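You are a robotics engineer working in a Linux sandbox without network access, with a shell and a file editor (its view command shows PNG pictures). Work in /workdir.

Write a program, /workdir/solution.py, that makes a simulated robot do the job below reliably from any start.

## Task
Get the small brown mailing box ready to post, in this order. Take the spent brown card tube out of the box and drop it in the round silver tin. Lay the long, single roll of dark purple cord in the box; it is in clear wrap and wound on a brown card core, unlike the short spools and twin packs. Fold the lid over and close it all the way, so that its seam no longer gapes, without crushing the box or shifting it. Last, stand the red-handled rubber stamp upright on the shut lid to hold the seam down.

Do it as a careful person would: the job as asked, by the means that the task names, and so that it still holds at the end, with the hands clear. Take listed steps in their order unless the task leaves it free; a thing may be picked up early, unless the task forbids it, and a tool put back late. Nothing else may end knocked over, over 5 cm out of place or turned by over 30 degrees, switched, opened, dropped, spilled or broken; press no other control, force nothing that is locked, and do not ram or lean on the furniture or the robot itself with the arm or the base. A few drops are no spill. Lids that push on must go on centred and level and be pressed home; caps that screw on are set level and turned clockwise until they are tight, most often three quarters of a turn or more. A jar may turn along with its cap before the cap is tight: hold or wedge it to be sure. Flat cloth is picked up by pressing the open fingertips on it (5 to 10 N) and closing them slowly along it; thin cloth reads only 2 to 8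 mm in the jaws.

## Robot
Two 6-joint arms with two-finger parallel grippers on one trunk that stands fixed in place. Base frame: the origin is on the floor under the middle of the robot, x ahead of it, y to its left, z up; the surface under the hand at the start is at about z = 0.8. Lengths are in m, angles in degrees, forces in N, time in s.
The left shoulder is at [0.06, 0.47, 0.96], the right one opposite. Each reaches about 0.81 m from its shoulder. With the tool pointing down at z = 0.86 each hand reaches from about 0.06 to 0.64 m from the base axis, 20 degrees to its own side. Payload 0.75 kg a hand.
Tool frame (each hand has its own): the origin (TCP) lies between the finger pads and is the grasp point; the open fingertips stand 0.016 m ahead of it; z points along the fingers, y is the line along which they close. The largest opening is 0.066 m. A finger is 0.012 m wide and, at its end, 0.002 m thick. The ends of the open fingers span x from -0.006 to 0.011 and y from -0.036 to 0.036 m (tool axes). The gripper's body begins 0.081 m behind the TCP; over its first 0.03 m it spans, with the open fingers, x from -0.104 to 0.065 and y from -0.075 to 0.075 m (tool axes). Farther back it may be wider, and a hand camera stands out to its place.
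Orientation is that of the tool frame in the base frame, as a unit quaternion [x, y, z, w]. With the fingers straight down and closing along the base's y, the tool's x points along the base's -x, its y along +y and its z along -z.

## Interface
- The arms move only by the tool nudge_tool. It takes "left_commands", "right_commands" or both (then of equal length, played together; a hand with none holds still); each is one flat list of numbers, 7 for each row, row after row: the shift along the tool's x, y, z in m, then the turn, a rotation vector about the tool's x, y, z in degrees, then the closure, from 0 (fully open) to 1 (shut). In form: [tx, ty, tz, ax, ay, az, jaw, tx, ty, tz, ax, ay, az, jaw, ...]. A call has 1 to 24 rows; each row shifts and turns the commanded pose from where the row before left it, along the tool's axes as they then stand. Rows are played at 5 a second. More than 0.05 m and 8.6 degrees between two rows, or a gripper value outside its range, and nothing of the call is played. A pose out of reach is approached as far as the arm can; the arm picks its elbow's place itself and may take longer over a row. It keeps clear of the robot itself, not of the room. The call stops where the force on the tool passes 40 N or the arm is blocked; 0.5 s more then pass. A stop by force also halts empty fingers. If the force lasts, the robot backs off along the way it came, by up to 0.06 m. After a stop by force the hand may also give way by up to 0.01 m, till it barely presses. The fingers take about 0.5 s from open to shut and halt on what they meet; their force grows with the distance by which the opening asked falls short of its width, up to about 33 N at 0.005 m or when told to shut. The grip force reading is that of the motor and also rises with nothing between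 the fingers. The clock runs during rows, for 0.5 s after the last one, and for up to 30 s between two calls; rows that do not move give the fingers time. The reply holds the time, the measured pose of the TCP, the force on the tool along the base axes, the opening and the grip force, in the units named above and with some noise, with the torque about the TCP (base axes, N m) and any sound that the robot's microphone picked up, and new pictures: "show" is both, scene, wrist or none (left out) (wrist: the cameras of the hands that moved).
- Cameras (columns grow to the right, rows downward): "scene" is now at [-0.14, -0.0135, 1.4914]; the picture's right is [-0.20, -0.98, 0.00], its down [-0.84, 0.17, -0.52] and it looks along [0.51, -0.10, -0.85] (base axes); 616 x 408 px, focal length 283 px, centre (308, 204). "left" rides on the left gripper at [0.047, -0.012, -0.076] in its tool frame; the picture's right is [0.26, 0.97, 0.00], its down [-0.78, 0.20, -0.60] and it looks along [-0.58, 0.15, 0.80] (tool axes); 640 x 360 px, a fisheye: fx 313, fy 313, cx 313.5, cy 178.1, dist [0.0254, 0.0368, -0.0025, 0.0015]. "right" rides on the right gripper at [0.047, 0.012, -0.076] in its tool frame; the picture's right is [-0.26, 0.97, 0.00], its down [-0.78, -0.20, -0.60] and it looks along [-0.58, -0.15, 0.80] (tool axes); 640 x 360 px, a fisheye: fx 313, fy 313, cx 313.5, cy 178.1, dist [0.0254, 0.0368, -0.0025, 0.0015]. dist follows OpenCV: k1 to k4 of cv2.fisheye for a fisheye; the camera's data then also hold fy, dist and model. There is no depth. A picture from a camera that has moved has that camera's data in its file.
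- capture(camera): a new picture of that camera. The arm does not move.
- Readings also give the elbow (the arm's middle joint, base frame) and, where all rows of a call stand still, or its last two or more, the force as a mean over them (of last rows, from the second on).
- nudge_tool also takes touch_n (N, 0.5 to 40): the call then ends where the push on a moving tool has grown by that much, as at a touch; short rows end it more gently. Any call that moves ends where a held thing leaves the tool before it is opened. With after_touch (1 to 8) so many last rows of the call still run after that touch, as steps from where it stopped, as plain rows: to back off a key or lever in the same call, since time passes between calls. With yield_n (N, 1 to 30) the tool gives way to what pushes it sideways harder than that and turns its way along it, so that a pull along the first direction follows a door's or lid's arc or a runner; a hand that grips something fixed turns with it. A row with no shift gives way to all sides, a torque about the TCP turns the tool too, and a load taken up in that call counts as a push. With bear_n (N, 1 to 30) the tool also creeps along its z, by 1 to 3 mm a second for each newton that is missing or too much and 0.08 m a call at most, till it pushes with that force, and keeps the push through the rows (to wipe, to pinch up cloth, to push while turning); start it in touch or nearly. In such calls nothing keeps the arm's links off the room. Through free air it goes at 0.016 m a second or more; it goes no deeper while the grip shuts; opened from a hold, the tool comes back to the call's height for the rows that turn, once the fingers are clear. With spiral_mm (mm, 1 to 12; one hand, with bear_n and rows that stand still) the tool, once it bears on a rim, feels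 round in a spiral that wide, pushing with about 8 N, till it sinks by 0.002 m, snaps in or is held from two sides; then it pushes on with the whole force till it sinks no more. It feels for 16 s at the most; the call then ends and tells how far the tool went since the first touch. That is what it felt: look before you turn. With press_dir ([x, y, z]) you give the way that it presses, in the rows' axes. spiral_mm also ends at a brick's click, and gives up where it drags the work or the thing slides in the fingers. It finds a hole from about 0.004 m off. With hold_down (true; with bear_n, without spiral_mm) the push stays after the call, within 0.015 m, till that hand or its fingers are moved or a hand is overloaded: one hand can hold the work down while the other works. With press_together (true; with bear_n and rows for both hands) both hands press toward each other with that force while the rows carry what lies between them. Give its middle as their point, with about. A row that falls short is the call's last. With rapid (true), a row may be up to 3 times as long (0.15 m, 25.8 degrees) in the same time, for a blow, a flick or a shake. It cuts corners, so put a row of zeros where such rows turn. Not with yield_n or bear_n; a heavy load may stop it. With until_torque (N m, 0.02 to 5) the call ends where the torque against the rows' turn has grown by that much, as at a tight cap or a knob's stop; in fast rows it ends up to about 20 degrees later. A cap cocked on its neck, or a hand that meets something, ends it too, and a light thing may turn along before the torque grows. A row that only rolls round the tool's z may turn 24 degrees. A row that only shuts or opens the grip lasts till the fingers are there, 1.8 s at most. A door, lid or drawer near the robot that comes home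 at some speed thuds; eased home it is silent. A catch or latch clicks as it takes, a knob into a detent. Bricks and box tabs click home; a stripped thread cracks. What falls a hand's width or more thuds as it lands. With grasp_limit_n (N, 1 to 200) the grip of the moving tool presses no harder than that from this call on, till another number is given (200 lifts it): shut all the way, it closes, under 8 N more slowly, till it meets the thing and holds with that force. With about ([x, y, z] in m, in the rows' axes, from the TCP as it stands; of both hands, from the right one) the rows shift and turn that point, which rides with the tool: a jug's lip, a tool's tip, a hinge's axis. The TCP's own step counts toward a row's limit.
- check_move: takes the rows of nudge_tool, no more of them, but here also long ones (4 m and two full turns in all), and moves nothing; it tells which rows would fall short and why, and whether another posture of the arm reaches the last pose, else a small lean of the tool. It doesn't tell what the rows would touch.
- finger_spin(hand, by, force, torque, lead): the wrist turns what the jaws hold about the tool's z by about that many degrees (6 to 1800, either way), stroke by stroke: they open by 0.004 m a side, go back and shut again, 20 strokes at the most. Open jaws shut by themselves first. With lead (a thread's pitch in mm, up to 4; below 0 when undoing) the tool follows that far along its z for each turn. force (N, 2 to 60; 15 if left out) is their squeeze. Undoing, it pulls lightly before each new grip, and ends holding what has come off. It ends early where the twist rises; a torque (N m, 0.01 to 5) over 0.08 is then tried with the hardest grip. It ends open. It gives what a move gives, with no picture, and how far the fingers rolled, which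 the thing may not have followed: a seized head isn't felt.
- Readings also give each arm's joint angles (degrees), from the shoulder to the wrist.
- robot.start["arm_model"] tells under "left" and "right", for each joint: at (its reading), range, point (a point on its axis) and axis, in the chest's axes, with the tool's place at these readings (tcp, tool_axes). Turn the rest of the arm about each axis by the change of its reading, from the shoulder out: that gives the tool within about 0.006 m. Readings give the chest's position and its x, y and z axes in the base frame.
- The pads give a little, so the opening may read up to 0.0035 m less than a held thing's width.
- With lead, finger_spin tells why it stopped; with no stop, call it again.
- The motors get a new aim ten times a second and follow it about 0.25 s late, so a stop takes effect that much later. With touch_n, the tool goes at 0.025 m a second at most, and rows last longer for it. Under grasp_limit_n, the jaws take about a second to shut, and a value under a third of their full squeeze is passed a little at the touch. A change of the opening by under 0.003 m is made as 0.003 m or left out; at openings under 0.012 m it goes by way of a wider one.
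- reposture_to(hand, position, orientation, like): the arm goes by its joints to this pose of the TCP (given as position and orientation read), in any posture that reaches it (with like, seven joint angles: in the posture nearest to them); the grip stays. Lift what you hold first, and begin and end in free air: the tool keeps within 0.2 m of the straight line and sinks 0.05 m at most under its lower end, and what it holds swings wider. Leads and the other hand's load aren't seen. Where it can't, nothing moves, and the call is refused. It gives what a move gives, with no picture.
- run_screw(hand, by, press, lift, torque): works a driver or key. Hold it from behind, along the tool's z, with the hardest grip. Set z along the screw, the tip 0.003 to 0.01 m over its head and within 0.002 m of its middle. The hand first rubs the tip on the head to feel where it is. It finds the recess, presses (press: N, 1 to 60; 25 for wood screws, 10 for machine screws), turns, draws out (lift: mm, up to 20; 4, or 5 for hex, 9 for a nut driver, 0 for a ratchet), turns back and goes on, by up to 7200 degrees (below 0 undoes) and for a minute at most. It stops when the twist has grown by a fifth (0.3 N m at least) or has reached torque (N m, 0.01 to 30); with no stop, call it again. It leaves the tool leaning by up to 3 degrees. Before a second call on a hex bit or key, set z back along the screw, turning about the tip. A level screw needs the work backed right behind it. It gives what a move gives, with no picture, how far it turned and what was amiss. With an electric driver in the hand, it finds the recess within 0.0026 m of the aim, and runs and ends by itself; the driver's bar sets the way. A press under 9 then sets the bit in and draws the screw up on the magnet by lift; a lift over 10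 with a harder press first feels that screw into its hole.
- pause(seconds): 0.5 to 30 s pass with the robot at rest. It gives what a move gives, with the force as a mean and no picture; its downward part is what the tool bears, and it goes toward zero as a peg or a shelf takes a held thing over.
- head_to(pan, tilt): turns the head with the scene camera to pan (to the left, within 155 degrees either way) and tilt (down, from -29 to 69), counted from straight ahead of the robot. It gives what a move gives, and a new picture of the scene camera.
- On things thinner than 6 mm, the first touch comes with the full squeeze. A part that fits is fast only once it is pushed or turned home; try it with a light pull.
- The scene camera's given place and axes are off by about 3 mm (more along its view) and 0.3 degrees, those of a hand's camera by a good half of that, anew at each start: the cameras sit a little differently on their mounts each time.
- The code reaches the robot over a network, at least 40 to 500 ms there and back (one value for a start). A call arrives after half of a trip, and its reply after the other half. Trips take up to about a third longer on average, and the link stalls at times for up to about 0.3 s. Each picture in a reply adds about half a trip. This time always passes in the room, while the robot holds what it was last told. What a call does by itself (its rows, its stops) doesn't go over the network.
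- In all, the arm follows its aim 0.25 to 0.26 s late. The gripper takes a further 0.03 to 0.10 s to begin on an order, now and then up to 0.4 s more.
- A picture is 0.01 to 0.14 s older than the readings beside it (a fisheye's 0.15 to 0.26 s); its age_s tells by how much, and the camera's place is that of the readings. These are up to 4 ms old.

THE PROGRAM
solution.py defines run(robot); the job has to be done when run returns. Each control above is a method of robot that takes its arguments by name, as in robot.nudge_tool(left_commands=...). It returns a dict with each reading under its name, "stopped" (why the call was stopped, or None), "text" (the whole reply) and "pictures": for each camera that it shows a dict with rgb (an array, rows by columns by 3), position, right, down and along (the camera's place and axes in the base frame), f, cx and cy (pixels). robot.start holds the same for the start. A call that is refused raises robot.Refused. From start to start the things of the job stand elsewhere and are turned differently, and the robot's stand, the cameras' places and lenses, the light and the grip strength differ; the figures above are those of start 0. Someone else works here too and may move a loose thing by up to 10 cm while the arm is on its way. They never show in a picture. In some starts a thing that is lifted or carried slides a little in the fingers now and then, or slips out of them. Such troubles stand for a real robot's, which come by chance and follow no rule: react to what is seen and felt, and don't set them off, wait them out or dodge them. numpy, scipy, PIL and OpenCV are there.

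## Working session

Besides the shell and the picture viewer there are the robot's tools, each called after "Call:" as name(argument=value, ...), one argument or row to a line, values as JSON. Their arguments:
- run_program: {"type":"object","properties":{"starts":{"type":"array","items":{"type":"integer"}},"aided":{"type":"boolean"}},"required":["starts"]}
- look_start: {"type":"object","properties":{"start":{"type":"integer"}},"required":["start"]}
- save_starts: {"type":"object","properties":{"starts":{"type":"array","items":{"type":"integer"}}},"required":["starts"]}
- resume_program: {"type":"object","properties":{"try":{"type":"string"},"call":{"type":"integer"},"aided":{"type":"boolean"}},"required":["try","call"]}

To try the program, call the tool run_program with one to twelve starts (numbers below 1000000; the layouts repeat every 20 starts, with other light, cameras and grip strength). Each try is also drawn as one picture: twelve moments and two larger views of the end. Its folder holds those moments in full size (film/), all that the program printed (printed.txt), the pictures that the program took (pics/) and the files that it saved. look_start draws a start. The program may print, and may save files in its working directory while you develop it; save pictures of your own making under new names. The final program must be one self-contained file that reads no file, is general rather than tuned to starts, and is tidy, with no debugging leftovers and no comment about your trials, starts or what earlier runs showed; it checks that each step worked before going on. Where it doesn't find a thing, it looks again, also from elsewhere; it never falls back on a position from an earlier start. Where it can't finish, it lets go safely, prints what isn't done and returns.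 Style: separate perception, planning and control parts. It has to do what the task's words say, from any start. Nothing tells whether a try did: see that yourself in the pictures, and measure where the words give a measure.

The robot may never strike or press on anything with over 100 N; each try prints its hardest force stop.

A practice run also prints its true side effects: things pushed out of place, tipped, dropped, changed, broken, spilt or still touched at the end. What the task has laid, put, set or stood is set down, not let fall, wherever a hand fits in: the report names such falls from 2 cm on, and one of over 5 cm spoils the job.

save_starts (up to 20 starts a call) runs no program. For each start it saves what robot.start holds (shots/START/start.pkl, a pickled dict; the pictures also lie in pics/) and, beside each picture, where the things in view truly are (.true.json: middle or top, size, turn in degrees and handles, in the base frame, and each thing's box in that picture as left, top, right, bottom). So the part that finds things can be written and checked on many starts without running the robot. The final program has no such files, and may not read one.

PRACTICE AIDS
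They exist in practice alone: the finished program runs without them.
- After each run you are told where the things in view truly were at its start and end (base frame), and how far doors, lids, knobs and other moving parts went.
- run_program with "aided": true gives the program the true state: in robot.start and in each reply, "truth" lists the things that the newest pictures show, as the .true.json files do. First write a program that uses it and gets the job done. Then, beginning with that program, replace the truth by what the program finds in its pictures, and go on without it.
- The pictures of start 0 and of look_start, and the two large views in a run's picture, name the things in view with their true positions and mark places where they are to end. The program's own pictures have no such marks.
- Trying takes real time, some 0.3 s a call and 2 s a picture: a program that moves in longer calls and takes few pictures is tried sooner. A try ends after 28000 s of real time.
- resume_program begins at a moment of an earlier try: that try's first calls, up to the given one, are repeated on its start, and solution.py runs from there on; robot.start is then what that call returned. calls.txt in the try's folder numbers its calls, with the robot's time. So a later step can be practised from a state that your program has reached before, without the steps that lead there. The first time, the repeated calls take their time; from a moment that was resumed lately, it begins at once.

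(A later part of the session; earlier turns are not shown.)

```bash
cd /workdir; cat src/40_plan.py
```

```text
# ======================================================================== planning

HOVER = 0.04          # how far back from a grasp the hand takes its last look
HEADROOM = 0.026      # how far over a rim a load hangs before it is lowered
TIP = np.array([0.003, 0.0, 0.018])
EYE, GAZE = np.array([0.047, 0.0, -0.076]), np.array([-0.434, 0.0, 0.901])
BODY = np.concatenate([edge_points(cuboid((-0.028, 0.028), (-0.075, 0.075), (-0.111, -0.081)), 9),
                       edge_points(cuboid((-0.104, 0), (-0.028, 0.028), (-0.111, -0.081)), 6),
                       edge_points(cuboid((0.028, 0.065), (-0.034, 0.034), (-0.111, -0.07)), 4),
                       lathe([(0.045, -z) for z in np.arange(0.12, 0.26, 0.02)], 12)])

# The attitudes of the tool that are tried, and what each costs for leaning oddly.
ANGLES = cuboid(range(-180, 180, 15), range(-54, 67, 8), range(-24, 25, 8))
ATTITUDES = np.array([attitude(*angles) for angles in ANGLES])
ODDNESS = abs(ANGLES[:, 1] - 18) / 16 + abs(ANGLES[:, 2]) / 7

# Where a thing is to go: the spot under its middle, the ways that its z may point (None for any),
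# the shifts from there at which it may be let go, the rim to pass over, the thing that the spot is in or on,
# and the way out from there for each metre of height.
Goal = namedtuple("Goal", "spot ways shifts rim landmark exit", defaults=(UP,))
Transfer = namedtuple("Transfer", "cost arm grasp release goal")


class Kinematics:
    """An arm as waist, shoulder, elbow and a wrist whose three axes meet."""

    FLANGE = np.array([[0.0, 0.0, 1.0], [0.0, 1.0, 0.0], [-1.0, 0.0, 0.0]])
    LOW, HIGH = np.array([-150, -150, 28, -120, 12, -160]), np.array([150, -14, 150, 120, 118, 160])

    def __init__(self, start, side):
        model = start["arm_model"][side]
        shoulder, elbow, wrist = np.array(model["point"])[[1, 3, 5]]
        self.shoulder = shoulder + start["chest position"]
        self.upper, self.fore = np.linalg.norm(elbow - shoulder), np.linalg.norm(wrist - elbow)
        self.hand = np.linalg.norm(model["tcp"] - wrist)

    def joints(self, pose):
        """The joint angles for a pose, or for arrays of positions and axes."""
        a, b = self.upper, self.fore
        x, y, z = (pose[0] - self.hand * pose[1][..., 2] - self.shoulder).T
        far = np.sqrt(x * x + y * y + z * z).clip(0.05, a + b - 0.001)
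        waist = np.arctan2(y, x)
        rise = np.arctan2(z, np.hypot(x, y)) + np.arccos((a * a + far * far - b * b) / (2 * a * far))
        bend = np.arccos((far * far - a * a - b * b) / (2 * a * b))
        fore = Rotation.from_euler("ZY", np.transpose([waist, bend - rise])).inv().as_matrix()
        wrist = np.moveaxis(fore @ pose[1] @ self.FLANGE.T, (-2, -1), (0, 1))
        return np.degrees([waist, -rise, bend, np.arctan2(wrist[1, 0], -wrist[2, 0]),
                           np.arccos(wrist[0, 0].clip(-1, 1)), np.arctan2(wrist[0, 1], wrist[0, 2])]).T

    def pose(self, joints):
        upper = turn("ZY", joints[:2])
        fore = upper @ rotation([0, joints[2], 0])
        axes = fore @ turn("XYX", joints[3:]) @ self.FLANGE
        return self.shoulder + self.upper * upper[:, 0] + self.fore * fore[:, 0] + self.hand * axes[:, 2], axes

    def strain(self, *poses):
        """What the worst of the poses costs for a twisted wrist and for joints near the end of their range."""
        joints = np.array([self.joints(pose) for pose in poses])
        room = np.minimum(joints - self.LOW, self.HIGH - joints).min(-1)
        cost = 0.7 * (12 - room).clip(0) + abs(joints[..., 3]) / 40 + abs(joints[..., 5]) / 45
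        return np.where(room < 0, np.inf, cost).max(0)

    def lifted(self, pose, heights):
        """The pose raised by each of the heights, as far as the joints' ranges allow."""
        joints = self.joints((pose[0] + np.outer(heights, UP), np.array([pose[1]] * len(heights))))
        return [self.pose(row) for row in joints.clip(np.minimum(self.LOW, joints[0]), np.maximum(self.HIGH, joints[0]))]

    def sweep(self, start, end, step):
        """Poses on the way that the joints take from start to end, each kept in its range."""
        first, last = self.joints(start), self.joints(end).clip(self.LOW, self.HIGH)
        count = max(len(between(start, end, step, 500 * step)), int(abs(last - first).max() / (500 * step)))
        return [self.pose(joints) for joints in np.linspace(first, last, count + 1)[1:]]


def hand_points(width, load=None):
    """Points all over the hand and over its load, in the tool frame."""
    blocks = load.blocks() if load else []
    return np.concatenate([*finger_points(width), BODY]
                          + [placed(pose, edge_points(cuboid(*zip(low, high)), 5)) for pose, low, high in blocks])


class Room:
    """How far each place over the bench is from the nearest of some blocks, up to FAR."""

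    CELL, UNIT, FAR = 0.002, 0.0002, 0.035
    CORNER, LAST = np.array([0.1, -0.64, TABLE - 0.01]), np.array([290, 640, 135])

    def __init__(self, blocks):
        self.gaps = np.full(self.LAST + 1, self.FAR / self.UNIT, np.uint8)
        for (position, axes), low, high in blocks:
            corners = placed((position, axes), cuboid(*zip(low, high)))
            span = tuple(map(slice, self.cells(corners.min(0) - self.FAR), self.cells(corners.max(0) + self.FAR) + 1))
            lines = [first + self.CELL * cells for first, cells in zip(self.CORNER - position, np.ogrid[span])]
            squares = 0
            for axis, least, most in zip(axes.T, low, high):
                along = sum(np.float32(line * share) for line, share in zip(lines, axis) if abs(share) > 1e-4)
                squares = squares + np.maximum(least - along, along - most).clip(0) ** 2
            self.gaps[span] = np.minimum(self.gaps[span], np.sqrt(squares) / self.UNIT)

    def cells(self, points):
        return np.rint((points - self.CORNER) / self.CELL).astype(int).clip(0, self.LAST)

    def clearance(self, pose, points):
        """The least distance of the tool's points from the blocks."""
        return self.gaps[tuple(self.cells(placed(pose, points)).T)].min() * self.UNIT

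    def risk(self, poses, points, margin=0.011):
        """What it costs that the tool comes nearer to the blocks than the margin."""
        gap = np.inf
        for pose in poses:
            gap = min(gap, self.clearance(pose, points))
            if gap < 0.001:
                return np.inf
        return 16 * max(0, 1 - gap / margin) ** 1.5


def ranked(costs, surcharge, bound, count=1):
    """The cheapest options under the bound as (total cost, index); the slow surcharge is asked sparingly."""
    best = []
    for index in np.argsort(costs):
        if costs[index] >= (best[-1][0] if len(best) == count else bound):
            break
        total = costs[index] + surcharge(index)
        if total < bound:
            best = sorted(best + [(total, index)])[:count]
    return best


def route(kinematics, start, goal, points, room, step, margin=0.025):
    """The way to the goal that rises no more than it takes to keep the margin, as far as that can be kept."""
    ends = [(pose[0], room.clearance(pose, points) - 0.003) for pose in (start, goal)]

    def shortfall(pose):
        wanted = min(margin, *(gap + 0.3 * np.linalg.norm(pose[0] - position) for position, gap in ends))
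        return max(0, wanted - room.clearance(pose, points))

    way = [start] + kinematics.sweep(start, goal, 0.006)
    if any(map(shortfall, way)):
        lifts = np.arange(0, 0.24, 0.006)
        columns = [kinematics.lifted(pose, lifts) for pose in way]
        costs = np.array([[shortfall(pose) for pose in column] for column in columns]) * 5000 + 25 * lifts + 1
        way = [columns[station][level] for station, level in cheapest_profile(costs)]
    return thinned(way + [goal], step, 7)


def cheapest_profile(costs):
    """The cells (station, level) of the cheapest walk through all stations that begins and ends on level 0."""
    levels = np.arange(costs.shape[1])
    totals, entries = np.where(levels == 0, 0.0, np.inf), []
    for column in costs:
        sums = np.cumsum(column)
        options = totals[:, None] + abs(sums - sums[:, None]) + column[np.minimum.outer(levels, levels)]
        totals = options.min(0)
        entries.append(options.argmin(0))
    cells, level = [], 0
    for station in reversed(range(len(costs))):
        entry = entries[station][level]
        cells += [(station, passed) for passed in np.linspace(level, entry, abs(entry - level) + 1, dtype=int)]
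        level = entry
    return cells[::-1]


def viewpoint(arm, bench, point, tool, distance):
    """A pose, with axes near the given ones, whose camera looks at the point from that far; or None."""
    tools = np.concatenate([[tool], ATTITUDES[(ANGLES[:, 2] == 0) & (ANGLES[:, 1] > -20)]])
    positions = point - tools @ (EYE + distance * GAZE)
    turns = np.degrees(Rotation.from_matrix(tools @ tool.T).magnitude())
    flatness = np.degrees(np.arccos(-(tools @ GAZE)[:, 2]))
    costs = arm.kinematics.strain((positions, tools)) + turns / 10 + (flatness - 46).clip(0) / 4
    points, room = hand_points(arm.OPEN, arm.load), Room(bench.blocks(type(arm.load)))
    screens = bench[Box].blocks() if Box in bench else []

    def surcharge(index):
        pose = positions[index], tools[index]
        return room.risk([pose], points, 0.03) + 15 * screened(placed(pose, EYE), point[None], screens)[0]

    return next(((positions[index], tools[index]) for _, index in ranked(costs, surcharge, 50)), None)


def heading(tool):
    """The yaw of the tool's attitude."""
    return bearing(-tool[:, 0])


def lowest_tip(tools, width):
    """How far the lower fingertip is above the TCP."""
    return (tools[..., 2, :] @ cuboid((-0.002, 0.007), (-width / 2, width / 2), [0.017]).T).min(-1)


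def backed(pose, distance):
    return moved(pose, -distance * pose[1][..., 2])


def in_hand(grasp, thing):
    """The thing in the tool frame, as the closing fingers will centre and turn it."""
    position, axes = chained(inverse(grasp), thing.pose())
    handle = placed((position, axes), thing.handle()) * [1, 0, 1]
    axes = swing(axes[:, 2], unit(axes[:, 2] * [1, 0, 1])) @ axes
    return thing.at(handle - axes @ thing.handle(), axes)


def plan_grasps(arm, bench, room, thing, count):
    """The cheapest poses in which to close the fingers on the thing, as (cost, pose)."""
    axis, handle = thing.pose()[1][:, 2], placed(thing.pose(), thing.handle())
    tools = turn("Z", [bearing(axis) * (abs(axis[2]) < 0.9)]) @ ATTITUDES
    square = abs(tools[:, :, 1] @ axis) < np.sin(np.radians(thing.SKEW))
    tools, oddness = (np.repeat(values[square], len(thing.GRIPS), 0) for values in (tools, ODDNESS))
    along, beside, short = np.resize(thing.GRIPS, (len(tools), 3)).T[..., None]
    poses = handle + along * axis + beside * tools[:, :, 1] - short * tools[:, :, 2], tools
    costs = (oddness + (250 * abs(along) + 550 * abs(beside) + 250 * short).ravel()
             + arm.kinematics.strain(poses, backed(poses, HOVER), moved(poses, 0.05 * UP)))
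    opening = bench.opening(thing)
    costs[poses[0][:, 2] + lowest_tip(tools, opening) < bench.floor(handle, type(thing)) + 0.001] = np.inf
    points, between_tips = hand_points(opening), cuboid((-0.002, 0.007), np.arange(-0.5, 0.5, 0.04) * opening, [0.017])

    def surcharge(index):
        pose = poses[0][index], tools[index]
        if room.clearance(pose, between_tips) < 0.001:
            return np.inf
        return room.risk([pose, backed(pose, HOVER / 2), backed(pose, HOVER), moved(pose, 0.03 * UP)], points)

    return [(cost, (poses[0][index], tools[index])) for cost, index in ranked(costs, surcharge, 30, count)]


def over_rim(release, load, goal):
    """The pose over the release in which the load hangs clear of the goal's rim."""
    bottom = placed(release, np.concatenate(load.corners()))[:, 2].min()
    return moved(release, goal.exit * (goal.rim + HEADROOM - bottom))


def plan_release(arm, room, load, goal, width, near=None):
    """The cheapest pose, if possible with axes near the given ones, in which to let go of the load."""
    tools, costs = ATTITUDES, ODDNESS
    if near is not None:
        tools = np.concatenate([[near], tools])
        costs = np.r_[0, costs] / 2 + np.degrees(Rotation.from_matrix(tools @ near.T).magnitude()) / 5
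    if goal.ways is not None:
        axes = tools @ load.pose()[1][:, 2]
        wanted = goal.ways[(axes @ goal.ways.T).argmax(1)]
        close = (axes * wanted).sum(1) > np.cos(np.radians(10))
        tools, costs = (swing(axes, wanted) @ tools)[close], costs[close]
    corners = tools @ np.concatenate(load.corners()).T
    bottoms = np.minimum(corners[:, 2].min(1), lowest_tip(tools, width) - 0.001)
    positions = goal.spot - np.c_[(corners.min(2) + corners.max(2))[:, :2] / 2, bottoms]
    positions = np.concatenate([positions + shift for shift in goal.shifts])
    tools = np.concatenate([tools] * len(goal.shifts))
    rise = goal.exit * (goal.rim + HEADROOM - goal.spot[2])
    costs = (np.concatenate([costs + shift @ shift / 0.012 ** 2 for shift in goal.shifts])
             + arm.kinematics.strain((positions, tools), (positions + rise, tools)))
    points = hand_points(width + load.SLACK)

    def surcharge(index):
        return room.risk([(positions[index] + rise * share, tools[index]) for share in (0, 0.3, 0.6, 1)], points)

    return next(((cost, (positions[index], tools[index])) for cost, index in ranked(costs, surcharge, 30)),
                (np.inf, None))


def plan_holds(arms, bench, room, thing):
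    """The cheapest grasps of all arms, as (cost, arm, pose)."""
    holds = [(cost, arm, grasp) for arm in arms for cost, grasp in plan_grasps(arm, bench, room, thing, 60)]
    return sorted(holds, key=lambda hold: hold[0])


def plan_transfer(holds, room, thing, goal):
    """The cheapest way to take the thing to the goal by one of the holds."""
    best = Transfer(np.inf, None, None, None, goal)
    for cost, arm, grasp in holds:
        if cost < best.cost:
            extra, release = plan_release(arm, room, in_hand(grasp, thing), goal, thing.WIDTH)
            if cost + extra < best.cost:
                best = Transfer(cost + extra, arm, grasp, release, goal)
    return best


def free_spots(bench, kind, near):
    """Bare spots on the bench, apart from each other, the nearest to a point first."""
    spots = np.insert(grid(0.3, 0.02) + [0.3, near[1]], 2, TABLE, axis=1)
    taken = np.concatenate([edge_points(corners, 8) for thing in bench.others(kind) for corners in thing.corners()])
    chosen = []
    for spot in sorted(spots[abs(spots[:, 0] - 0.34) < 0.09], key=lambda spot: np.linalg.norm(spot - near)):
        if (all(np.linalg.norm(spot - other) > 0.09 for other in chosen)
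                and np.linalg.norm((taken - spot)[:, :2], axis=1).min() > 0.07):
            chosen.append(spot)
            yield spot


def on_bench(spot, axes):
    return Goal(spot, axes[None, :, 2], np.zeros((1, 3)), TABLE, None)


def plan_move(arms, bench, thing, goal):
    """The transfer to the goal or, if that is awkward, to a stop on the bench from which it is easier."""
    room = Room(bench.blocks(type(thing)))
    holds = plan_holds(arms, bench, room, thing)
    best = plan_transfer(holds, room, thing, goal)
    bound = best.cost - 6
    for spot in itertools.islice(free_spots(bench, type(thing), thing.middle()), 4):
        for height, axes in thing.stops():
            if holds and bound > max(12, holds[0][0] + 2):
                first, stopped = plan_transfer(holds, room, thing, on_bench(spot, axes)), thing.at(spot + height * UP, axes)
                if first.cost < bound:
                    onward = plan_transfer(plan_holds(arms, bench, room, stopped), room, stopped, goal)
                    if onward.cost < bound:
                        best, bound = first, max(first.cost, onward.cost)
    return best


def likely_pushes(bench, thing):
    """Spots behind the thing, each with the shift of a fingertip that takes it into the open; the best first."""
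    balls, pushes = thing.balls(), []
    handy = bench[Box].middle()[0] + 0.02 if bench[Box].inset(balls).min() > 0 else 0.36
    tightest = min(bench.wall_gaps(balls).min(), thing.BALL) - 0.003

    def openness(points):
        gaps = bench.wall_gaps(points).clip(0, 0.035) - 0.1 * abs(points[..., 0] - handy)
        return np.mean(gaps.mean(-1) + gaps.max(-1))

    for way in lathe([(1, 0)], 24):
        tips = balls.mean(0) - np.outer(np.arange(0.004, 0.08, 0.001), way)
        spans = np.linalg.norm((balls - tips[:, None])[..., :2], axis=2) - thing.BALL
        tips[:, 2] = balls[spans.argmin(1), 2] + 0.4 * thing.BALL
        last = np.argmax((spans.min(1) > 0.02) | (bench.wall_gaps(tips) < 0.0025))
        leeway = spans[last].min()
        stages = balls + np.multiply.outer([0.008, 0.018, 0.028], way)[:, None]
        if bench.wall_gaps(stages).min() > tightest:
            gain = openness(stages) - openness(balls)
            pushes.append((gain * max(leeway + 0.005, 0.0001), tips[last], way * (leeway + 0.028)))
    return [push[1:] for push in sorted(pushes, key=lambda push: -push[0])[:6]]


def plan_nudge(arms, bench, thing):
    """An arm, the pose in which its shut fingertips stand behind the thing, and their shift; or None."""
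    room, points, options = Room(bench.blocks(type(thing))), hand_points(0), []
    points = points[points[:, 2] < 0.005]
    for rank, (tip, shift) in enumerate(likely_pushes(bench, thing)):
        poses = tip - ATTITUDES @ TIP, ATTITUDES

        def surcharge(index):
            pose = poses[0][index] + 0.003 * unit(shift), ATTITUDES[index]      # the fingers may brush the wall
            return room.risk([pose, backed(pose, HOVER / 2), backed(pose, HOVER), moved(pose, shift)], points)

        for arm in arms:
            costs = (3 * rank + ODDNESS / 2 + 3 * abs(ATTITUDES[:, :, 0] @ unit(shift))
                     + arm.kinematics.strain(poses, backed(poses, HOVER)))
            options += [(cost, (arm, (poses[0][index], ATTITUDES[index]), shift))
                        for cost, index in ranked(costs, surcharge, 40)]
    return min(options, key=lambda option: option[0], default=(0, None))[1]


def plan_fold(arms, bench):
    """An arm, and the poses in which its shut fingertips push the lid over and ease it home."""
    box = bench[Box]
    angles = np.r_[np.arange(box.angle + 20, 12, -5), np.arange(10, -1, -0.6)]
    radii = np.interp(angles, (0, 90), (0.0855, 0.088))      # the fingertip rolls on the lid
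    tips = np.array([placed(box.opened(angle).lid(), [radius, 0, 0.001]) for angle, radius in zip(angles, radii)])
    level = ANGLES[:, 2] == 0
    tools, points = ATTITUDES[level], hand_points(0)
    points = points[points[:, 2] < -0.035]
    stages = [(tip, Room(bench.blocks(Box) + box.opened(min(angle, box.angle)).blocks()))
              for tip, angle in zip(tips[::3], angles[::3])]

    def surcharge(index):
        tool = tools[index]
        return max(room.risk([(tip - tool @ TIP, tool)], points, 0.015) for tip, room in stages)

    options = []
    for arm in arms:
        costs = ODDNESS[level] + arm.kinematics.strain(*((tip - tools @ TIP, tools) for tip, _ in stages))
        options += [(cost, arm, tools[index]) for cost, index in ranked(costs, surcharge, 30)]
    if not options:
        return None, []
    _, arm, tool = min(options, key=lambda option: option[0])
    return arm, [(tip - tool @ TIP, tool) for tip in tips]
```

```bash
cd /workdir; cat src/50_control.py src/30_find.py
```

```text
# ======================================================================== control


class Slipped(Exception):
    """The load has left the fingers."""


class Arm:
    """One arm, moved by the true pose of its tool; load is what it holds, in the tool frame.

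    Each joint has to be led by its PLAY in the way that it moves; sag is what it falls short by
    beyond that, and offsets are what the pictures show its reading to be off by.
    """

    PLAY = np.array([0.15, 0.4, 0.48, 0.22, 0.25, 0.2])
    OPEN = 0.066

    def __init__(self, robot, side):
        self.robot, self.side, self.reply, self.load = robot, side, robot.start, None
        self.kinematics = Kinematics(robot.start, side)
        self.offsets, self.sag, self.way = np.zeros(6), np.zeros(6), np.zeros(6)
        self.aim = self.kinematics.joints(self.reading())
        self.jaw = float(np.clip(1 - self.width() / self.OPEN, 0, 1))
        self.home = np.array([0.22, np.copysign(0.45, self.kinematics.shoulder[1]), 1.05]), attitude(0)

    def width(self):
        return self.reply[f"{self.side}_width"]

    def reading(self):
        return (np.array(self.reply[f"{self.side}_position"]),
                Rotation.from_quat(self.reply[f"{self.side}_orientation"]).as_matrix())

    def joints(self):
        return self.kinematics.joints(self.reading()) + self.offsets

    def pose(self):
        return self.kinematics.pose(self.joints())

    def holds(self, thing):
        return thing.WIDTHS[0] < self.width() < thing.WIDTHS[1]

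    def lead(self, pose):
        """How far the aim has to be ahead of the joints; the shoulder's load and friction grow with the reach."""
        reach = np.linalg.norm((backed(pose, self.kinematics.hand)[0] - self.kinematics.shoulder)[:2])
        return self.sag + self.PLAY * self.way + np.eye(6)[1] * (0.9 - reach * (3.2 - 1.6 * self.way[1]))

    def play(self, rows, **options):
        """Play one call; returns whether it ran to its end."""
        commands = {f"{self.side}_commands": np.ravel([[*row, self.jaw] for row in rows]).astype(float).tolist()}
        self.reply = self.robot.nudge_tool(**commands, **{"show": "none", **options})
        stopped = self.reply["stopped"]
        if stopped or "bear_n" in options:      # the robot has shifted the aim itself
            self.aim, self.sag = self.kinematics.joints(self.reading()), np.zeros(6)
        if "bear_n" in options and not stopped:
            self.way = np.clip((self.kinematics.joints(moved(self.pose(), -0.005 * UP)) - self.joints()) / 0.15, -1, 1)
            self.aim = self.aim + self.lead(self.pose())
        if self.load and stopped:
            self.reply = self.robot.pause(seconds=1.0)
        if self.load and not self.holds(self.load):
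            raise Slipped
        return not stopped

    def wait(self, rows=1, **options):
        return self.play(np.zeros((rows, 6)), **options)

    def follow(self, poses, free=True):
        """Go through the poses, a row each; returns whether nothing stopped it.

        At the end of a move through free air the arm learns its sag.
        """
        joints, aim, rows = self.joints(), self.kinematics.pose(self.aim), []
        for pose in poses:
            goal = self.kinematics.joints(pose)
            self.way = np.clip(self.way + (goal - joints) / 0.15, -1, 1)
            joints, self.aim = goal, goal - self.offsets + self.lead(pose)
            for position, axes in between(aim, self.kinematics.pose(self.aim), 0.049, 8.4):
                rows.append([*(position - aim[0]) @ aim[1], *rotation_vector(aim[1].T @ axes)])
                aim = position, axes
        if not all(self.play(rows[first:first + 24]) for first in range(0, len(rows), 24)):
            return False
        if free:
            self.sag = np.clip(self.sag + 0.7 * (joints - self.joints()), -2, 2)
        return True

    def go(self, pose, step=0.008, free=True):
        return self.follow(between(self.pose(), pose, step, 4), free)

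    def distance(self, pose):
        return np.linalg.norm(self.pose()[0] - pose[0])

    def settle(self, pose, tolerance=0.002):
        """Go to the pose, and make up for what the soft joints fall short by; give up if something is in the way."""
        sag = self.sag
        for _ in range(3):
            if self.distance(pose) < tolerance:
                break
            if not self.go(pose, 0.006) or self.distance(pose) > 0.009:
                self.sag = sag
                return False
        return True

    def feel_floor(self, floor):
        """Sink till a fingertip touches the floor, and correct the offsets by that; returns whether it did."""
        def gap():
            return self.pose()[0][2] + lowest_tip(self.pose()[1], self.width()) - floor

        self.bear_down(gap() + 0.012, 3)
        if gap() > 0.016:
            return False
        self.offsets = self.offsets + self.kinematics.joints(moved(self.pose(), -gap() * UP)) - self.joints()
        return True

    def rise(self, height, way=UP):
        return self.follow(self.kinematics.sweep(self.pose(), moved(self.pose(), height * way), 0.008))

    def bear_down(self, depth, force, way=-UP):
        """Sink by feel, by the depth and a little more at most, and press with the force."""
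        self.wait(min(int(depth / 0.0032) + 4, 24), bear_n=force, press_dir=(way @ self.pose()[1]).tolist())

    def push(self, shift):
        """Move slowly by the shift, with a fingertip against something."""
        self.go(moved(self.pose(), shift), 0.003, free=False)

    def grip(self, width, force=15.0):
        jaw = float(np.clip(1 - width / self.OPEN, 0, 1))
        if jaw != self.jaw:
            self.jaw = jaw
            self.wait(2, grasp_limit_n=force)

    def span(self):
        """How wide the load may be between the fingers once it rests."""
        return max(self.width(), self.load.WIDTH)

    def let_go(self):
        width, self.load = self.span() + self.load.SLACK, None
        self.grip(width)

    def look(self, spread):
        """The view of the hand's camera, in which the joints' offsets may be off by the spread."""
        self.wait(show="wrist")
        picture = self.reply["pictures"][self.side]
        view = HandView(picture, self.kinematics, self.reading(), self.offsets, self.width())
        view.spread = spread
        return view


# How sure the sighting is (from 0 to 1), the thing as seen, and the view's error that goes with it.
Sighting = namedtuple("Sighting", "rating thing error")


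def likeness(view, thing):
    """How well, from 0 to 1, the thing's hues show within its outline and stay within it."""
    if not thing.HUES:
        return 1.0
    outside = np.ones_like(view.open)
    cv2.fillConvexPoly(outside, view.hull(np.concatenate(thing.corners())), 0)
    gaps = cv2.distanceTransform(outside, cv2.DIST_L2, 3) / view.pixels_per_metre(thing.middle())
    inner, outer = (view.logs[zone & (view.open > 0)] for zone in (gaps < 0.001, (0.003 < gaps) & (gaps < 0.022)))
    if min(len(inner), len(outer)) < 10:
        return 0.0
    around = np.median(outer[outer.sum(1) >= np.median(outer.sum(1))], axis=0)
    inner, outer = (((logs - around) @ np.transpose(thing.HUES)).min(1).clip(0, 1) for logs in (inner, outer))
    kept, spilt = (inner > 0.75).sum(), (outer > 0.75).sum()
    return np.percentile(inner, 85) * kept / (kept + 2 * spilt + 1)


def likely_poses(view, bench, thing, places, stances):
    """Yield the thing in distinct poses, on the places and in the stances, the best scoring first."""
    eye, axes = view.camera()
    places = places[(unit(places - eye) @ axes[:, 2] > 0.5) & view.sees(view.project(places + 0.015 * UP))]
    size = 0.22 * (eye[2] - TABLE)
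    cells = np.unique(np.round(places / [size, size, 0.01]), axis=0, return_inverse=True)[1].ravel()
    rated = []
    for group in (places[cells == cell] for cell in np.unique(cells)):
        middle = group.mean(0)
        step = thing.STEP * view.pixels_per_metre(middle)
        for height, axes in stances:
            trial = thing.at(middle + height * UP, axes)
            shifts = view.project(trial.middle() + group - middle) - view.project(trial.middle())
            scores = Outline(view, trial, 2 * step).scores(view, shifts, 0.7 + 0.8 * step)
            rated.append((scores.max(), trial.at(group[scores.argmax()] + height * UP, axes)))
    best = []
    for _, trial in sorted(rated, key=lambda rating: -rating[0]):
        if bench.admits(trial) and all(np.linalg.norm(trial.middle() - other.middle()) > 0.015
                                       or abs(trial.axes[:, 2] @ other.axes[:, 2]) < 0.93 for other in best):
            best.append(trial)
            yield trial


def best_sighting(sightings):
    return max(sightings, key=lambda sighting: sighting.rating, default=Sighting(0.0, None, None))


def find(view, bench, kind, centre, reach):
    """Search the view for a thing of that kind up to reach from centre."""
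    thing = bench.get(kind) or kind(centre)
    view = view.suited_to(thing, bench.others(kind))
    places = np.insert(grid(reach, kind.STEP) + centre[:2], 2, TABLE, axis=1)
    places = places[(WORK_AREA[0] < places[:, :2]).all(1) & (places[:, :2] < WORK_AREA[1]).all(1)]
    places[:, 2] = bench.floor(places, kind)
    by_walls = places[bench.wall_gaps(places) < 0.035]
    trials = [(trial, perched) for perched, options in enumerate(((places, kind.STANCES), (by_walls, kind.PERCHES)))
              for trial in itertools.islice(likely_poses(view, bench, thing, *options), 7)]
    settled = kind in bench and not issubclass(kind, Portable)
    if settled:
        trials.append((thing.at(*thing.pose()), False))
    error, sightings = view.error, []
    for trial, perched in trials:
        view.error, trial.spread = error, np.array(kind.SPREAD)
        trial.spread[2:5] += perched * np.array([0.002, 4, 4])
        rating = Fit(view, trial).refine() * likeness(view, trial) * bench.admits(trial)
        rating *= min(1, 0.2 + 1.3 * exposure(view, trial))
        x, y, z = trial.middle()
        away = np.hypot(x - centre[0], y - centre[1])
        surprise = (0.3 * away + settled * min(8 * away, 0.07) + 4 * max(0, x - STOCK_LINE)
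                    + 0.05 * abs(trial.axes[2, 2] - thing.axes[2, 2]) + perched * 3 * (z - TABLE - 0.01))
        sightings.append(Sighting(rating - surprise, trial, view.error))
    return best_sighting(sightings)


def align(view, bench, kind, reach, rolls=(0,)):
    """Find the hand's error from a thing that is taken to be in its place.

    The thing may seem to lie up to reach off, and the hand may be rolled by any of rolls.
    """
    view = view.suited_to(bench[kind], bench.others(kind))
    error, sightings = view.error, []
    for roll in rolls:
        view.error, trial = error, copy.deepcopy(bench[kind])
        trial.spread = np.array([0.001, 0.001, 0, 0, 0, 1, 8])[:len(trial.state)]
        fit = Fit(view, trial)
        view.error = error + np.eye(6)[5] * roll
        fit.slide(reach)
        sightings.append(Sighting(fit.refine(), trial, view.error))
    return best_sighting(sightings)


def find_in_hand(view, load):
    """Fit the load, whose pose is given in the tool frame, to its hand's view."""
    view, sightings = view.from_tool().suited_to(load), []
    for pitch, shift in itertools.product(load.PITCHES, (0, -0.015, 0.015)):
        trial = load.at(*chained((np.array([shift, 0, 0]), rotation([0, pitch, 0])), load.pose()))
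        trial.spread = np.array([0.008, 0.002, 0.004, 2, 1 + max(load.PITCHES) / 7, 4])
        fit = Fit(view, trial)
        fit.slide(0.006)
        rating = fit.refine() * likeness(view, trial)
        surprise = degrees_between(trial.pose()[1], load.pose()[1]) / 300
        sightings.append(Sighting(rating - surprise - 4 * np.linalg.norm(trial.middle() - load.middle()), trial, None))
    return best_sighting(sightings)
```

```bash
cd /workdir; cat src/20_see.py; cat dev/trace.py dev/rec.py dev/drop2.py dev/drop3.py dev/ed.py; cat dev/c.sh dev/o.sh
```

```text
# ======================================================================== perception

BLADE = np.array([[x, y, z] for x, thick, z in ((-0.002, 0.002, 0.017), (0.007, 0.002, 0.017),
                                                (-0.012, 0.022, -0.06), (0.023, 0.022, -0.04)) for y in (0, thick)])
ROOT = cuboid((-0.006, 0.028), (0, 0.023), (-0.08, -0.046))


def finger_points(width):
    """Points all over each convex piece of the two fingers, in the tool frame."""
    return [(edge_points(corners, 5) + [0, width / 2, 0]) * [1, sign, 1]
            for corners in (BLADE, ROOT) for sign in (1, -1)]


def screened(eye, points, blocks):
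    """Whether one of the blocks stands between the eye and each point."""
    hidden = np.zeros(len(points), bool)
    for pose, low, high in blocks:
        start, rays = placed(inverse(pose), eye), (points - eye) @ pose[1] + 1e-12
        near, far = (low - start) / rays, (high - start) / rays
        enter, leave = np.minimum(near, far).max(1), np.maximum(near, far).min(1)
        hidden |= (0 < enter) & (enter < leave) & (enter < 0.98)
    return hidden


class View:
    """A picture, its camera, and the blocks that hide things in it.

    error (a rotation vector and a shift) has to be added to the camera's given pose; spread
    tells how far off each of its numbers may be.
    """

    def __init__(self, picture):
        self.colour = cv2.GaussianBlur(picture["rgb"].astype(np.float32), (0, 0), 0.7)
        self.logs = np.log(self.colour + 8)
        self.axes = Rotation.from_matrix(np.array([picture[k] for k in ("right", "down", "along")]).T).as_matrix()
        self.position = np.array(picture["position"], float)
        self.focal, self.centre = picture["f"], np.array([picture["cx"], picture["cy"]]) - 0.5
        self.fisheye = picture.get("dist")
        self.error, self.spread, self.screens = np.zeros(6), np.zeros(6), []
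        self.open = np.zeros(self.logs.shape[:2], np.uint8)
        self.open[3:-3, 3:-3] = 1

    def camera(self, error=None):
        error = self.error if error is None else error
        return self.position + error[3:], rotation(error[:3]) @ self.axes

    def doubts(self, error):
        """What speaks against an error beyond its spread, as residuals."""
        return []

    def project(self, points, error=None):
        position, axes = self.camera(error)
        local = (points - position) @ axes
        if self.fisheye is None:
            return self.centre + self.focal * local[..., :2] / np.maximum(local[..., 2:], 1e-3)
        radius = np.linalg.norm(local[..., :2], axis=-1, keepdims=True) + 1e-12
        angle = np.arctan2(radius, local[..., 2:])
        bend = 1 + sum(k * np.minimum(angle, 1.5) ** (2 * i + 2) for i, k in enumerate(self.fisheye))
        return self.centre + self.focal * angle * bend * local[..., :2] / radius

    def suited_to(self, thing, others=()):
        """A copy that is no finer than the thing's grain, and in which the others hide what is behind them."""
        view = copy.copy(self)
        view.screens = [block for other in others for block in other.blocks()]
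        scale = np.linalg.norm(thing.middle() - self.camera()[0]) / max(self.focal * thing.GRAIN, 1e-9)
        if scale < 1:
            colour, unhidden = (cv2.resize(image.astype(np.float32), None, None, scale, scale, cv2.INTER_AREA)
                                for image in (self.colour, self.open))
            view.colour, view.open = cv2.GaussianBlur(colour, (0, 0), 0.7), np.uint8(unhidden > 0.99)
            view.logs = np.log(view.colour + 8)
            view.focal, view.centre = self.focal * scale, (self.centre + 0.5) * scale - 0.5
        return view

    def pixels_per_metre(self, point):
        return self.focal / np.linalg.norm(point - self.camera()[0])

    def hull(self, points):
        return cv2.convexHull(np.round(self.project(points)).clip(-5000, 5000).astype(np.int32))

    def hide(self, points, margin):
        """Leave out the part of the picture that a convex body covers."""
        cv2.fillConvexPoly(self.open, self.hull(points), 0)
        cv2.polylines(self.open, [self.hull(points)], True, 0, 2 * margin)

    @staticmethod
    def sample(image, pixels):
        """The image's values at an array of pixel places."""
        count = pixels.size // 2
        rows = np.resize(pixels.astype(np.float32), (count // 256 + 1, 256, 2))
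        values = cv2.remap(image, rows, None, cv2.INTER_LINEAR, borderMode=cv2.BORDER_REPLICATE)
        return values.reshape(-1, *image.shape[2:])[:count].reshape(pixels.shape[:-1] + image.shape[2:])

    def sees(self, pixels):
        return self.sample(self.open, pixels) > 0


class HandView(View):
    """A picture of a hand's camera; its error is what has to be added to the six joint readings."""

    def __init__(self, picture, kinematics, reading, offsets, width):
        super().__init__(picture)
        self.picture, self.kinematics, self.joints = picture, kinematics, kinematics.joints(reading)
        self.mount = chained(inverse(reading), (self.position, self.axes))
        self.error, self.height = offsets.copy(), reading[0][2]
        for points in finger_points(width):
            self.hide(placed(self.tool(), points), 9)

    def tool(self, error=None):
        return self.kinematics.pose(self.joints + (self.error if error is None else error))

    def camera(self, error=None):
        return chained(self.tool(error), self.mount)

    def doubts(self, error):
        """A picture tells the hand's height poorly, while its reading is nearly right."""
        return [(self.tool(error)[0][2] - self.height) / 0.002]

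    def from_tool(self):
        """The same picture, with the tool's frame in place of the base frame."""
        view = View(self.picture)
        (view.position, view.axes), view.open = self.mount, self.open
        return view


class Outline:
    """Points along a thing's outline in a view, each tied to two corners of its shape."""

    def __init__(self, view, thing, spacing=3.0):
        self.thing = thing
        eye, axes = view.camera()
        corners = thing.corners()
        ahead = unit(unit(np.concatenate(corners) - eye).mean(0))
        across = unit(np.cross(ahead, axes[:, 1]))
        frame = np.array([across, np.cross(ahead, across), ahead]).T

        def flatten(points):
            local = (points - eye) @ frame
            return (local[:, :2] / np.maximum(local[:, 2:], 1e-3) * view.focal).astype(np.float32)

        flats = [flatten(points) for points in corners]
        hulls = [cv2.convexHull(flat, returnPoints=False).ravel() for flat in flats]
        pieces, offset = [], 0
        for index, (part, points, hull) in enumerate(zip(thing.PARTS, corners, hulls)):
            a, b = hull, np.roll(hull, -1)
            pixels = view.project(points).clip(-1000, 2000)
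            ends = np.r_[0, np.cumsum(np.linalg.norm(pixels[b] - pixels[a], axis=1) + 1e-6)]
            count = int(ends[-1] / spacing) + 3
            places = (np.arange(count) + 0.5) * ends[-1] / count
            edge = np.searchsorted(ends, places) - 1
            a, b, along = a[edge], b[edge], (places - ends[edge]) / np.diff(ends)[edge]
            outward = unit(flats[index][b] - flats[index][a])[:, ::-1] * [1, -1]
            flat = flatten(points[a] + along[:, None] * (points[b] - points[a])) + 2 * outward
            shown = np.full(count, part.faces is None or thing.pose()[1] @ part.faces @ ahead < -0.25)
            for other in part.hidden_by:
                ring = flats[other][hulls[other]]
                shown &= [cv2.pointPolygonTest(ring, point, False) < 0 for point in flat.tolist()]
            pieces.append((offset + a[shown], offset + b[shown], along[shown, None], np.full(shown.sum(), index)))
            offset += len(points)
        self.first, self.second, self.share, self.parts = map(np.concatenate, zip(*pieces))
        self.tones = np.array([part.tone for part in thing.PARTS], np.float32)[self.parts]
        points = self.points()
        self.pixels, self.clear = view.project(points), ~screened(eye, points, view.screens)
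        self.normals = unit(view.project(self.points(slide=0.01)) - self.pixels)[:, ::-1] * [1, -1]

    def points(self, state=None, slide=0.0):
        corners = np.concatenate(self.thing.corners(state))
        return corners[self.first] + (self.share + slide) * (corners[self.second] - corners[self.first])

    def scores(self, view, shifts, gap):
        """The mean fall of the tone across the outline, for each shift of it in the picture."""
        pixels = self.pixels + shifts[:, None]
        inner, outer = pixels - gap * self.normals, pixels + gap * self.normals
        falls = np.einsum("snc,nc->sn", view.sample(view.logs, inner) - view.sample(view.logs, outer), self.tones)
        return (np.clip(falls, -0.3, 1) * (view.sees(inner) & view.sees(outer) & self.clear)).mean(1)

    def find_edges(self, view, reach):
        """For each point: how far out along its normal the picture has the edge, and how clearly."""
        offsets = np.arange(-reach - 3, reach + 3.01, 0.5)
        pixels = self.pixels[:, None] + offsets[:, None] * self.normals[:, None]
        tone = np.einsum("nkc,nc->nk", view.sample(view.logs, pixels), self.tones)
        shown = view.sees(pixels) & self.clear[:, None]
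        falls = ((tone[:, :-6] - tone[:, 6:]) * (shown[:, :-6] & shown[:, 6:]))[:, 3:-3]
        best = (np.sqrt(falls.clip(0)) * np.exp(-0.5 * (offsets[6:-6] / (reach + 1)) ** 2)).argmax(1)
        rows = np.arange(len(best))[:, None]
        colour = view.sample(view.colour, pixels)[rows, best[:, None] + np.arange(2, 11)]
        slopes = np.einsum("nkc,nc->nk", np.diff(colour, axis=1), colour[:, -1] - colour[:, 0]).clip(0) ** 2
        middle = (slopes * np.arange(-1.75, 2, 0.5)).sum(1) / (slopes.sum(1) + 1e-9)
        return offsets[best + 6] + middle, falls[rows[:, 0], best].clip(0, 1)


def softened(gaps, softness):
    """Residuals whose squares add up to the Cauchy loss, so that stray edges count for little."""
    return np.sign(gaps) * softness * np.sqrt(np.log1p((gaps / softness) ** 2))


class Fit:
    """Moves a thing and a view's camera, each within its spread, till outline and picture agree."""

    def __init__(self, view, thing):
        self.view, self.thing = view, thing
        self.priors = np.r_[view.error, thing.state]

    def adjust(self, outline, targets, weights, softness):
        spreads = np.r_[self.view.spread, self.thing.spread]
        free = spreads > 0

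        def unpack(numbers):
            values = self.priors.copy()
            values[free] += numbers * spreads[free]
            return values[:6], values[6:]

        def misfit(numbers):
            error, state = unpack(numbers)
            gaps = ((self.view.project(outline.points(state), error) - targets) * outline.normals).sum(1)
            return np.r_[weights * softened(gaps, softness), numbers, self.view.doubts(error)]

        now = (np.r_[self.view.error, self.thing.state] - self.priors)[free] / spreads[free]
        self.view.error, self.thing.state = unpack(least_squares(misfit, now, max_nfev=12).x)

    def slide(self, reach):
        """Slide the whole outline, by up to reach at the thing, to where the picture shows it best."""
        outline = Outline(self.view, self.thing, 5.0)
        reach *= self.view.pixels_per_metre(self.thing.middle())
        step = max(1.0, reach / 12)
        shifts = grid(reach, step)
        targets = outline.pixels + shifts[outline.scores(self.view, shifts, 1 + step).argmax()]
        self.adjust(outline, targets, 0.3 * self.view.sees(targets), 10.0)

    def refine(self):
        """Pull the outline to the edges within an ever smaller reach; returns its support."""
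        widest = np.clip(0.007 * self.view.pixels_per_metre(self.thing.middle()), 3, 10)
        for reach in np.round(np.geomspace(widest, 2, 5)):
            outline = Outline(self.view, self.thing)
            offsets, clearness = outline.find_edges(self.view, reach)
            weights = 2.5 * clearness * (clearness > 0.15) / np.sqrt(max(clearness.sum(), 20) / 20)
            self.adjust(outline, outline.pixels + offsets[:, None] * outline.normals, weights, reach / 4)
        return support(self.view, self.thing)


def exposure(view, thing):
    """The share of the outline of the thing's first part that nothing hides."""
    outline = Outline(view, thing)
    return np.mean((view.sees(outline.pixels) & outline.clear)[outline.parts == 0])


def support(view, thing):
    """The share of the visible outline that has an edge, with no part outweighing the others."""
    outline = Outline(view, thing)
    shown = view.sees(outline.pixels) & outline.clear
    slack = np.clip(0.0008 * view.pixels_per_metre(thing.middle()), 1.5, 3)
    offsets, clearness = outline.find_edges(view, int(slack) + 1)
    counts = np.bincount(outline.parts)[outline.parts]
    weights = np.minimum(1, 0.25 * len(counts) / counts)
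    met = (clearness > 0.25) & (abs(offsets) < slack) & shown
    return weights @ met / max(weights @ shown, 0.35 * weights.sum())




def _trace():
    import time
    def fmt(x):
        if isinstance(x, Sighting): return 'S(%.2f %s)' % (x.rating, fmt(x.thing))
        if isinstance(x, Transfer): return 'T(%.1f %s %s -> %s %s)' % (x.cost, x.arm and x.arm.side, fmt(x.grasp), fmt(x.release), fmt(x.goal.landmark))
        if isinstance(x, Box): return 'Box%s yaw %.1f lid %.1f' % (x.state[:2].round(4), rotation_vector(x.pose()[1])[2], x.angle)
        if isinstance(x, Thing): return '%s%s z%s' % (type(x).__name__, x.pose()[0].round(4), x.pose()[1][:, 2].round(2))
        if isinstance(x, type): return x.__name__
        if isinstance(x, Arm): return x.side
        if isinstance(x, np.ndarray) and x.shape == (3, 3):
            a = Rotation.from_matrix(x @ np.diag([-1., 1, -1])).as_euler('ZYX', degrees=True); return '<%d,%d,%d>' % tuple(np.round(a * [1, -1, 1]))
        if isinstance(x, np.ndarray): return str(x.round(3))
        if isinstance(x, Goal): return ''
        if isinstance(x, tuple): return '(' + ' '.join(fmt(y) for y in x) + ')'
        if isinstance(x, (float, np.floating)): return '%.3f' % x
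        return str(x) if isinstance(x, (bool, np.bool_, int, str, type(None))) else ''
    def wrap(owner, name, args=True):
        f = owner[name] if isinstance(owner, dict) else getattr(owner, name)
        def g(*a, **k):
            if name == 'find': before = ([(k.__name__, x.state.copy(), x.axes) for k, x in a[1].items()], a[2].__name__, a[3], a[4], a[0].error.copy(), a[0].spread)
            t = time.process_time(); r = f(*a, **k); extra = ''
            if name in ('find', 'align') and r.error is not None and isinstance(a[0], HandView): extra = ' d%s e%s' % (((a[0].tool(r.error)[0] - a[0].tool()[0]) * 1e3).round(0), r.error.round(1))
            if name in ('find', 'align', 'find_in_hand'): REC.log[-1].setdefault('seen', []).append((name, r.rating, r.thing and (type(r.thing).__name__, r.thing.state, r.thing.axes), r.error))
            if name == 'find': REC.log[-1].setdefault('finds', []).append(before)
            if isinstance(a[0], Arm) and not isinstance(owner, dict): extra = ' at %s w%.3f F%s s%s' % (a[0].pose()[0].round(4), a[0].width(), np.round(a[0].reply[a[0].side + '_force']), a[0].sag.round(1))
            print(' %3d %s %s => %s%s %.0fs' % (len(REC.log) - 1, name, ' '.join(filter(None, map(fmt, a))) if args else '', fmt(r), extra, time.process_time() - t)); return r
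        if isinstance(owner, dict): owner[name] = g
        else: setattr(owner, name, g)
    for n in ('find', 'align'): wrap(globals(), n, False)
    for n in ('find_in_hand',): wrap(globals(), n)
    for n in ('plan_move', 'plan_nudge'): wrap(globals(), n, False)
    for n in ('settle', 'bear_down', 'grip', 'rise', 'feel_floor', 'go'): wrap(Arm, n)
    for n in ('travel', 'pick', 'put', 'lower', 'note_slip', 'has_moved', 'put_aside', 'nudge', 'tip_over'): wrap(Job, n)
    play = Arm.play
    def p(self, rows, **o):
        n = len(REC.log)
        try: return play(self, rows, **o)
        finally:
            s = REC.log[n]; snd = [l for l in s['text'].splitlines() if 'sound' in l.lower() or 'hear' in l.lower()]
            if s['stopped'] or snd: print('! %d %s %s' % (n, s['stopped'], snd))
    Arm.play = p
_trace()


class _Recorder:
    def __init__(self, robot):
        self._r = robot; self.start = robot.start; self.Refused = robot.Refused; self.log = []
        self._add('start', {}, robot.start)
    def _add(self, name, kw, s):
        d = {k: v for k, v in s.items() if k not in ('pictures',)}
        d['pictures'] = {c: dict(p) for c, p in s.get('pictures', {}).items()}
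        d['call'] = (name, kw); self.log.append(d)
    def __getattr__(self, name):
        f = getattr(self._r, name)
        def g(**kw):
            assert len(self.log) < 330, 'too many calls'
            s = f(**kw); self._add(name, kw, s); return s
        return g
_run = run
def run(robot):
    import pickle, traceback
    np.set_printoptions(suppress=True, linewidth=200)
    r = _Recorder(robot); globals()['REC'] = r
    import io, contextlib
    buf = io.StringIO(); tb = None
    with contextlib.redirect_stdout(buf):
        try: _run(r)
        except Exception: tb = traceback.format_exc()
    open('out.txt', 'w').write(buf.getvalue() + (tb or ''))
    print('\n'.join(l[:200] for l in buf.getvalue().splitlines() if not l.startswith(('left', 'right', ' ', '#')))[-900:])
    if tb: print(tb[-500:])
    pickle.dump(r.log, open('log.pkl', 'wb'))


# practice only: let go in mid carry, to rehearse the recovery
DROPS = {Tube: 0, Roll: 1, Stamp: 0}
def _drops():
    travel, play, state = Job.travel, Arm.play, {}
    def t(self, arm, goal):
        rng = state.setdefault('rng', np.random.default_rng(int(abs(self.robot.start['left_position'][0] * 1e4 + self.robot.start['right_joint angles'][0] * 77))))
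        kind = type(arm.load)
        state['armed'] = bool(arm.load) and DROPS[kind] > 0 and not (np.linalg.norm(goal[0] - arm.pose()[0]) < 0.01 and rng.random() < 0.8)
        try: return travel(self, arm, goal)
        finally: state['armed'] = False
    def p(self, rows, **o):
        if not (state.get('armed') and self.load and len(rows) > 6): return play(self, rows, **o)
        state['armed'] = False; DROPS[type(self.load)] -= 1
        k = int(state['rng'].integers(3, len(rows) + 1)); rows = (list(rows) + [np.zeros(6)] * 2)[:k + 2][:24]; k = len(rows) - 2
        jaw = float(1 - min(self.width() + 0.014, 0.066) / 0.066)
        cmd = np.ravel([[*row, 1.0 if i < k - 1 else jaw] for i, row in enumerate(rows)]).astype(float).tolist()
        self.reply = self.robot.nudge_tool(**{self.side + '_commands': cmd}, show='none')
        print(' %3d DROP %s row %d at %s' % (len(REC.log) - 1, self.load.NAME, k, self.pose()[0].round(3)))
        self.aim = self.kinematics.joints(self.reading()); self.jaw = jaw
        raise Slipped
    Job.travel, Arm.play = t, p
    def do(self):
        self.survey()
        for name, step in list(self.steps)[:3]:
            try: step(); self.steps = [s for s in self.steps if s[0] != name]
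            except Unfinished as e:
                print('Stopped:', e)
                if 'lid' in name: raise
    Job.do = do
_drops()


# practice only: let go over the box, to rehearse the recovery
def _drops():
    lower, state = Job.lower, {}
    def l(self, arm, release, goal):
        if type(arm.load) is Roll and goal.landmark is Box and not state:
            state['done'] = True
            rng = np.random.default_rng(int(abs(self.robot.start['left_position'][0] * 1e4 + self.robot.start['right_joint angles'][0] * 77)))
            arm.go(moved(arm.pose(), np.r_[rng.uniform(-0.006, 0.008), rng.uniform(-0.004, 0.022), 0]))
            width = arm.width() + 0.012; load, arm.load = arm.load, None
            arm.grip(width); arm.wait(3); arm.load = load
            print(' %3d DROP at %s' % (len(REC.log) - 1, arm.pose()[0].round(3)))
            raise Slipped
        return lower(self, arm, release, goal)
    Job.lower = l
    def do(self):
        self.survey()
        for name, step in list(self.steps)[:3]:
            step(); self.steps = [s for s in self.steps if s[0] != name]
    Job.do = do
_drops()
def sub(f,*pairs):
    f='/workdir/src/'+[x for x in __import__('os').listdir('/workdir/src') if x.startswith(f)][0] if len(f)==2 else f
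    s=open(f).read()
    for a,b in pairs:
        assert s.count(a)==1,(f,a,s.count(a))
        s=s.replace(a,b)
    open(f,'w').write(s)
#!/bin/bash
SKIP='go|travel|settle|rise|bear_down|feel_floor|find_in_hand|has_moved|grip \w+ 0.0[3-6][0-9]|note_slip|put_aside' bash /workdir/dev/o.sh "$@" | grep -v "find => S(.* Tin" | sed -E 's/ e\[[^]]*\]//; s/ [0-9]+s$//; s/ F\[.*//; s/; the commanded.*//; s/ d\[-?0 -?0 -?0\]//; s/pick (.) Roll .*\) /pick \1 /'
#!/bin/bash
# o.sh run [from [to]] : compact trace
awk -v a=${2:-0} -v b=${3:-9999} '{n=($1=="!")?$2:$1} (n+0>=a && n+0<=b) || n !~ /^[0-9]+$/' /workdir/runs/$1/out.txt | grep -v -E "^ *[0-9]+ (${SKIP:-go|grip . 0.066|XX}) " | sed -E 's/ +/ /g; s/=> None //; s/ 0s$//; s/\[ /[/g; s/ \]/]/g; s/([^0-9])0\.([0-9])/\1.\2/g; s/\. / /g; s/\.\]/]/g; s/left/L/g; s/right/R/g' | cut -c1-170
```

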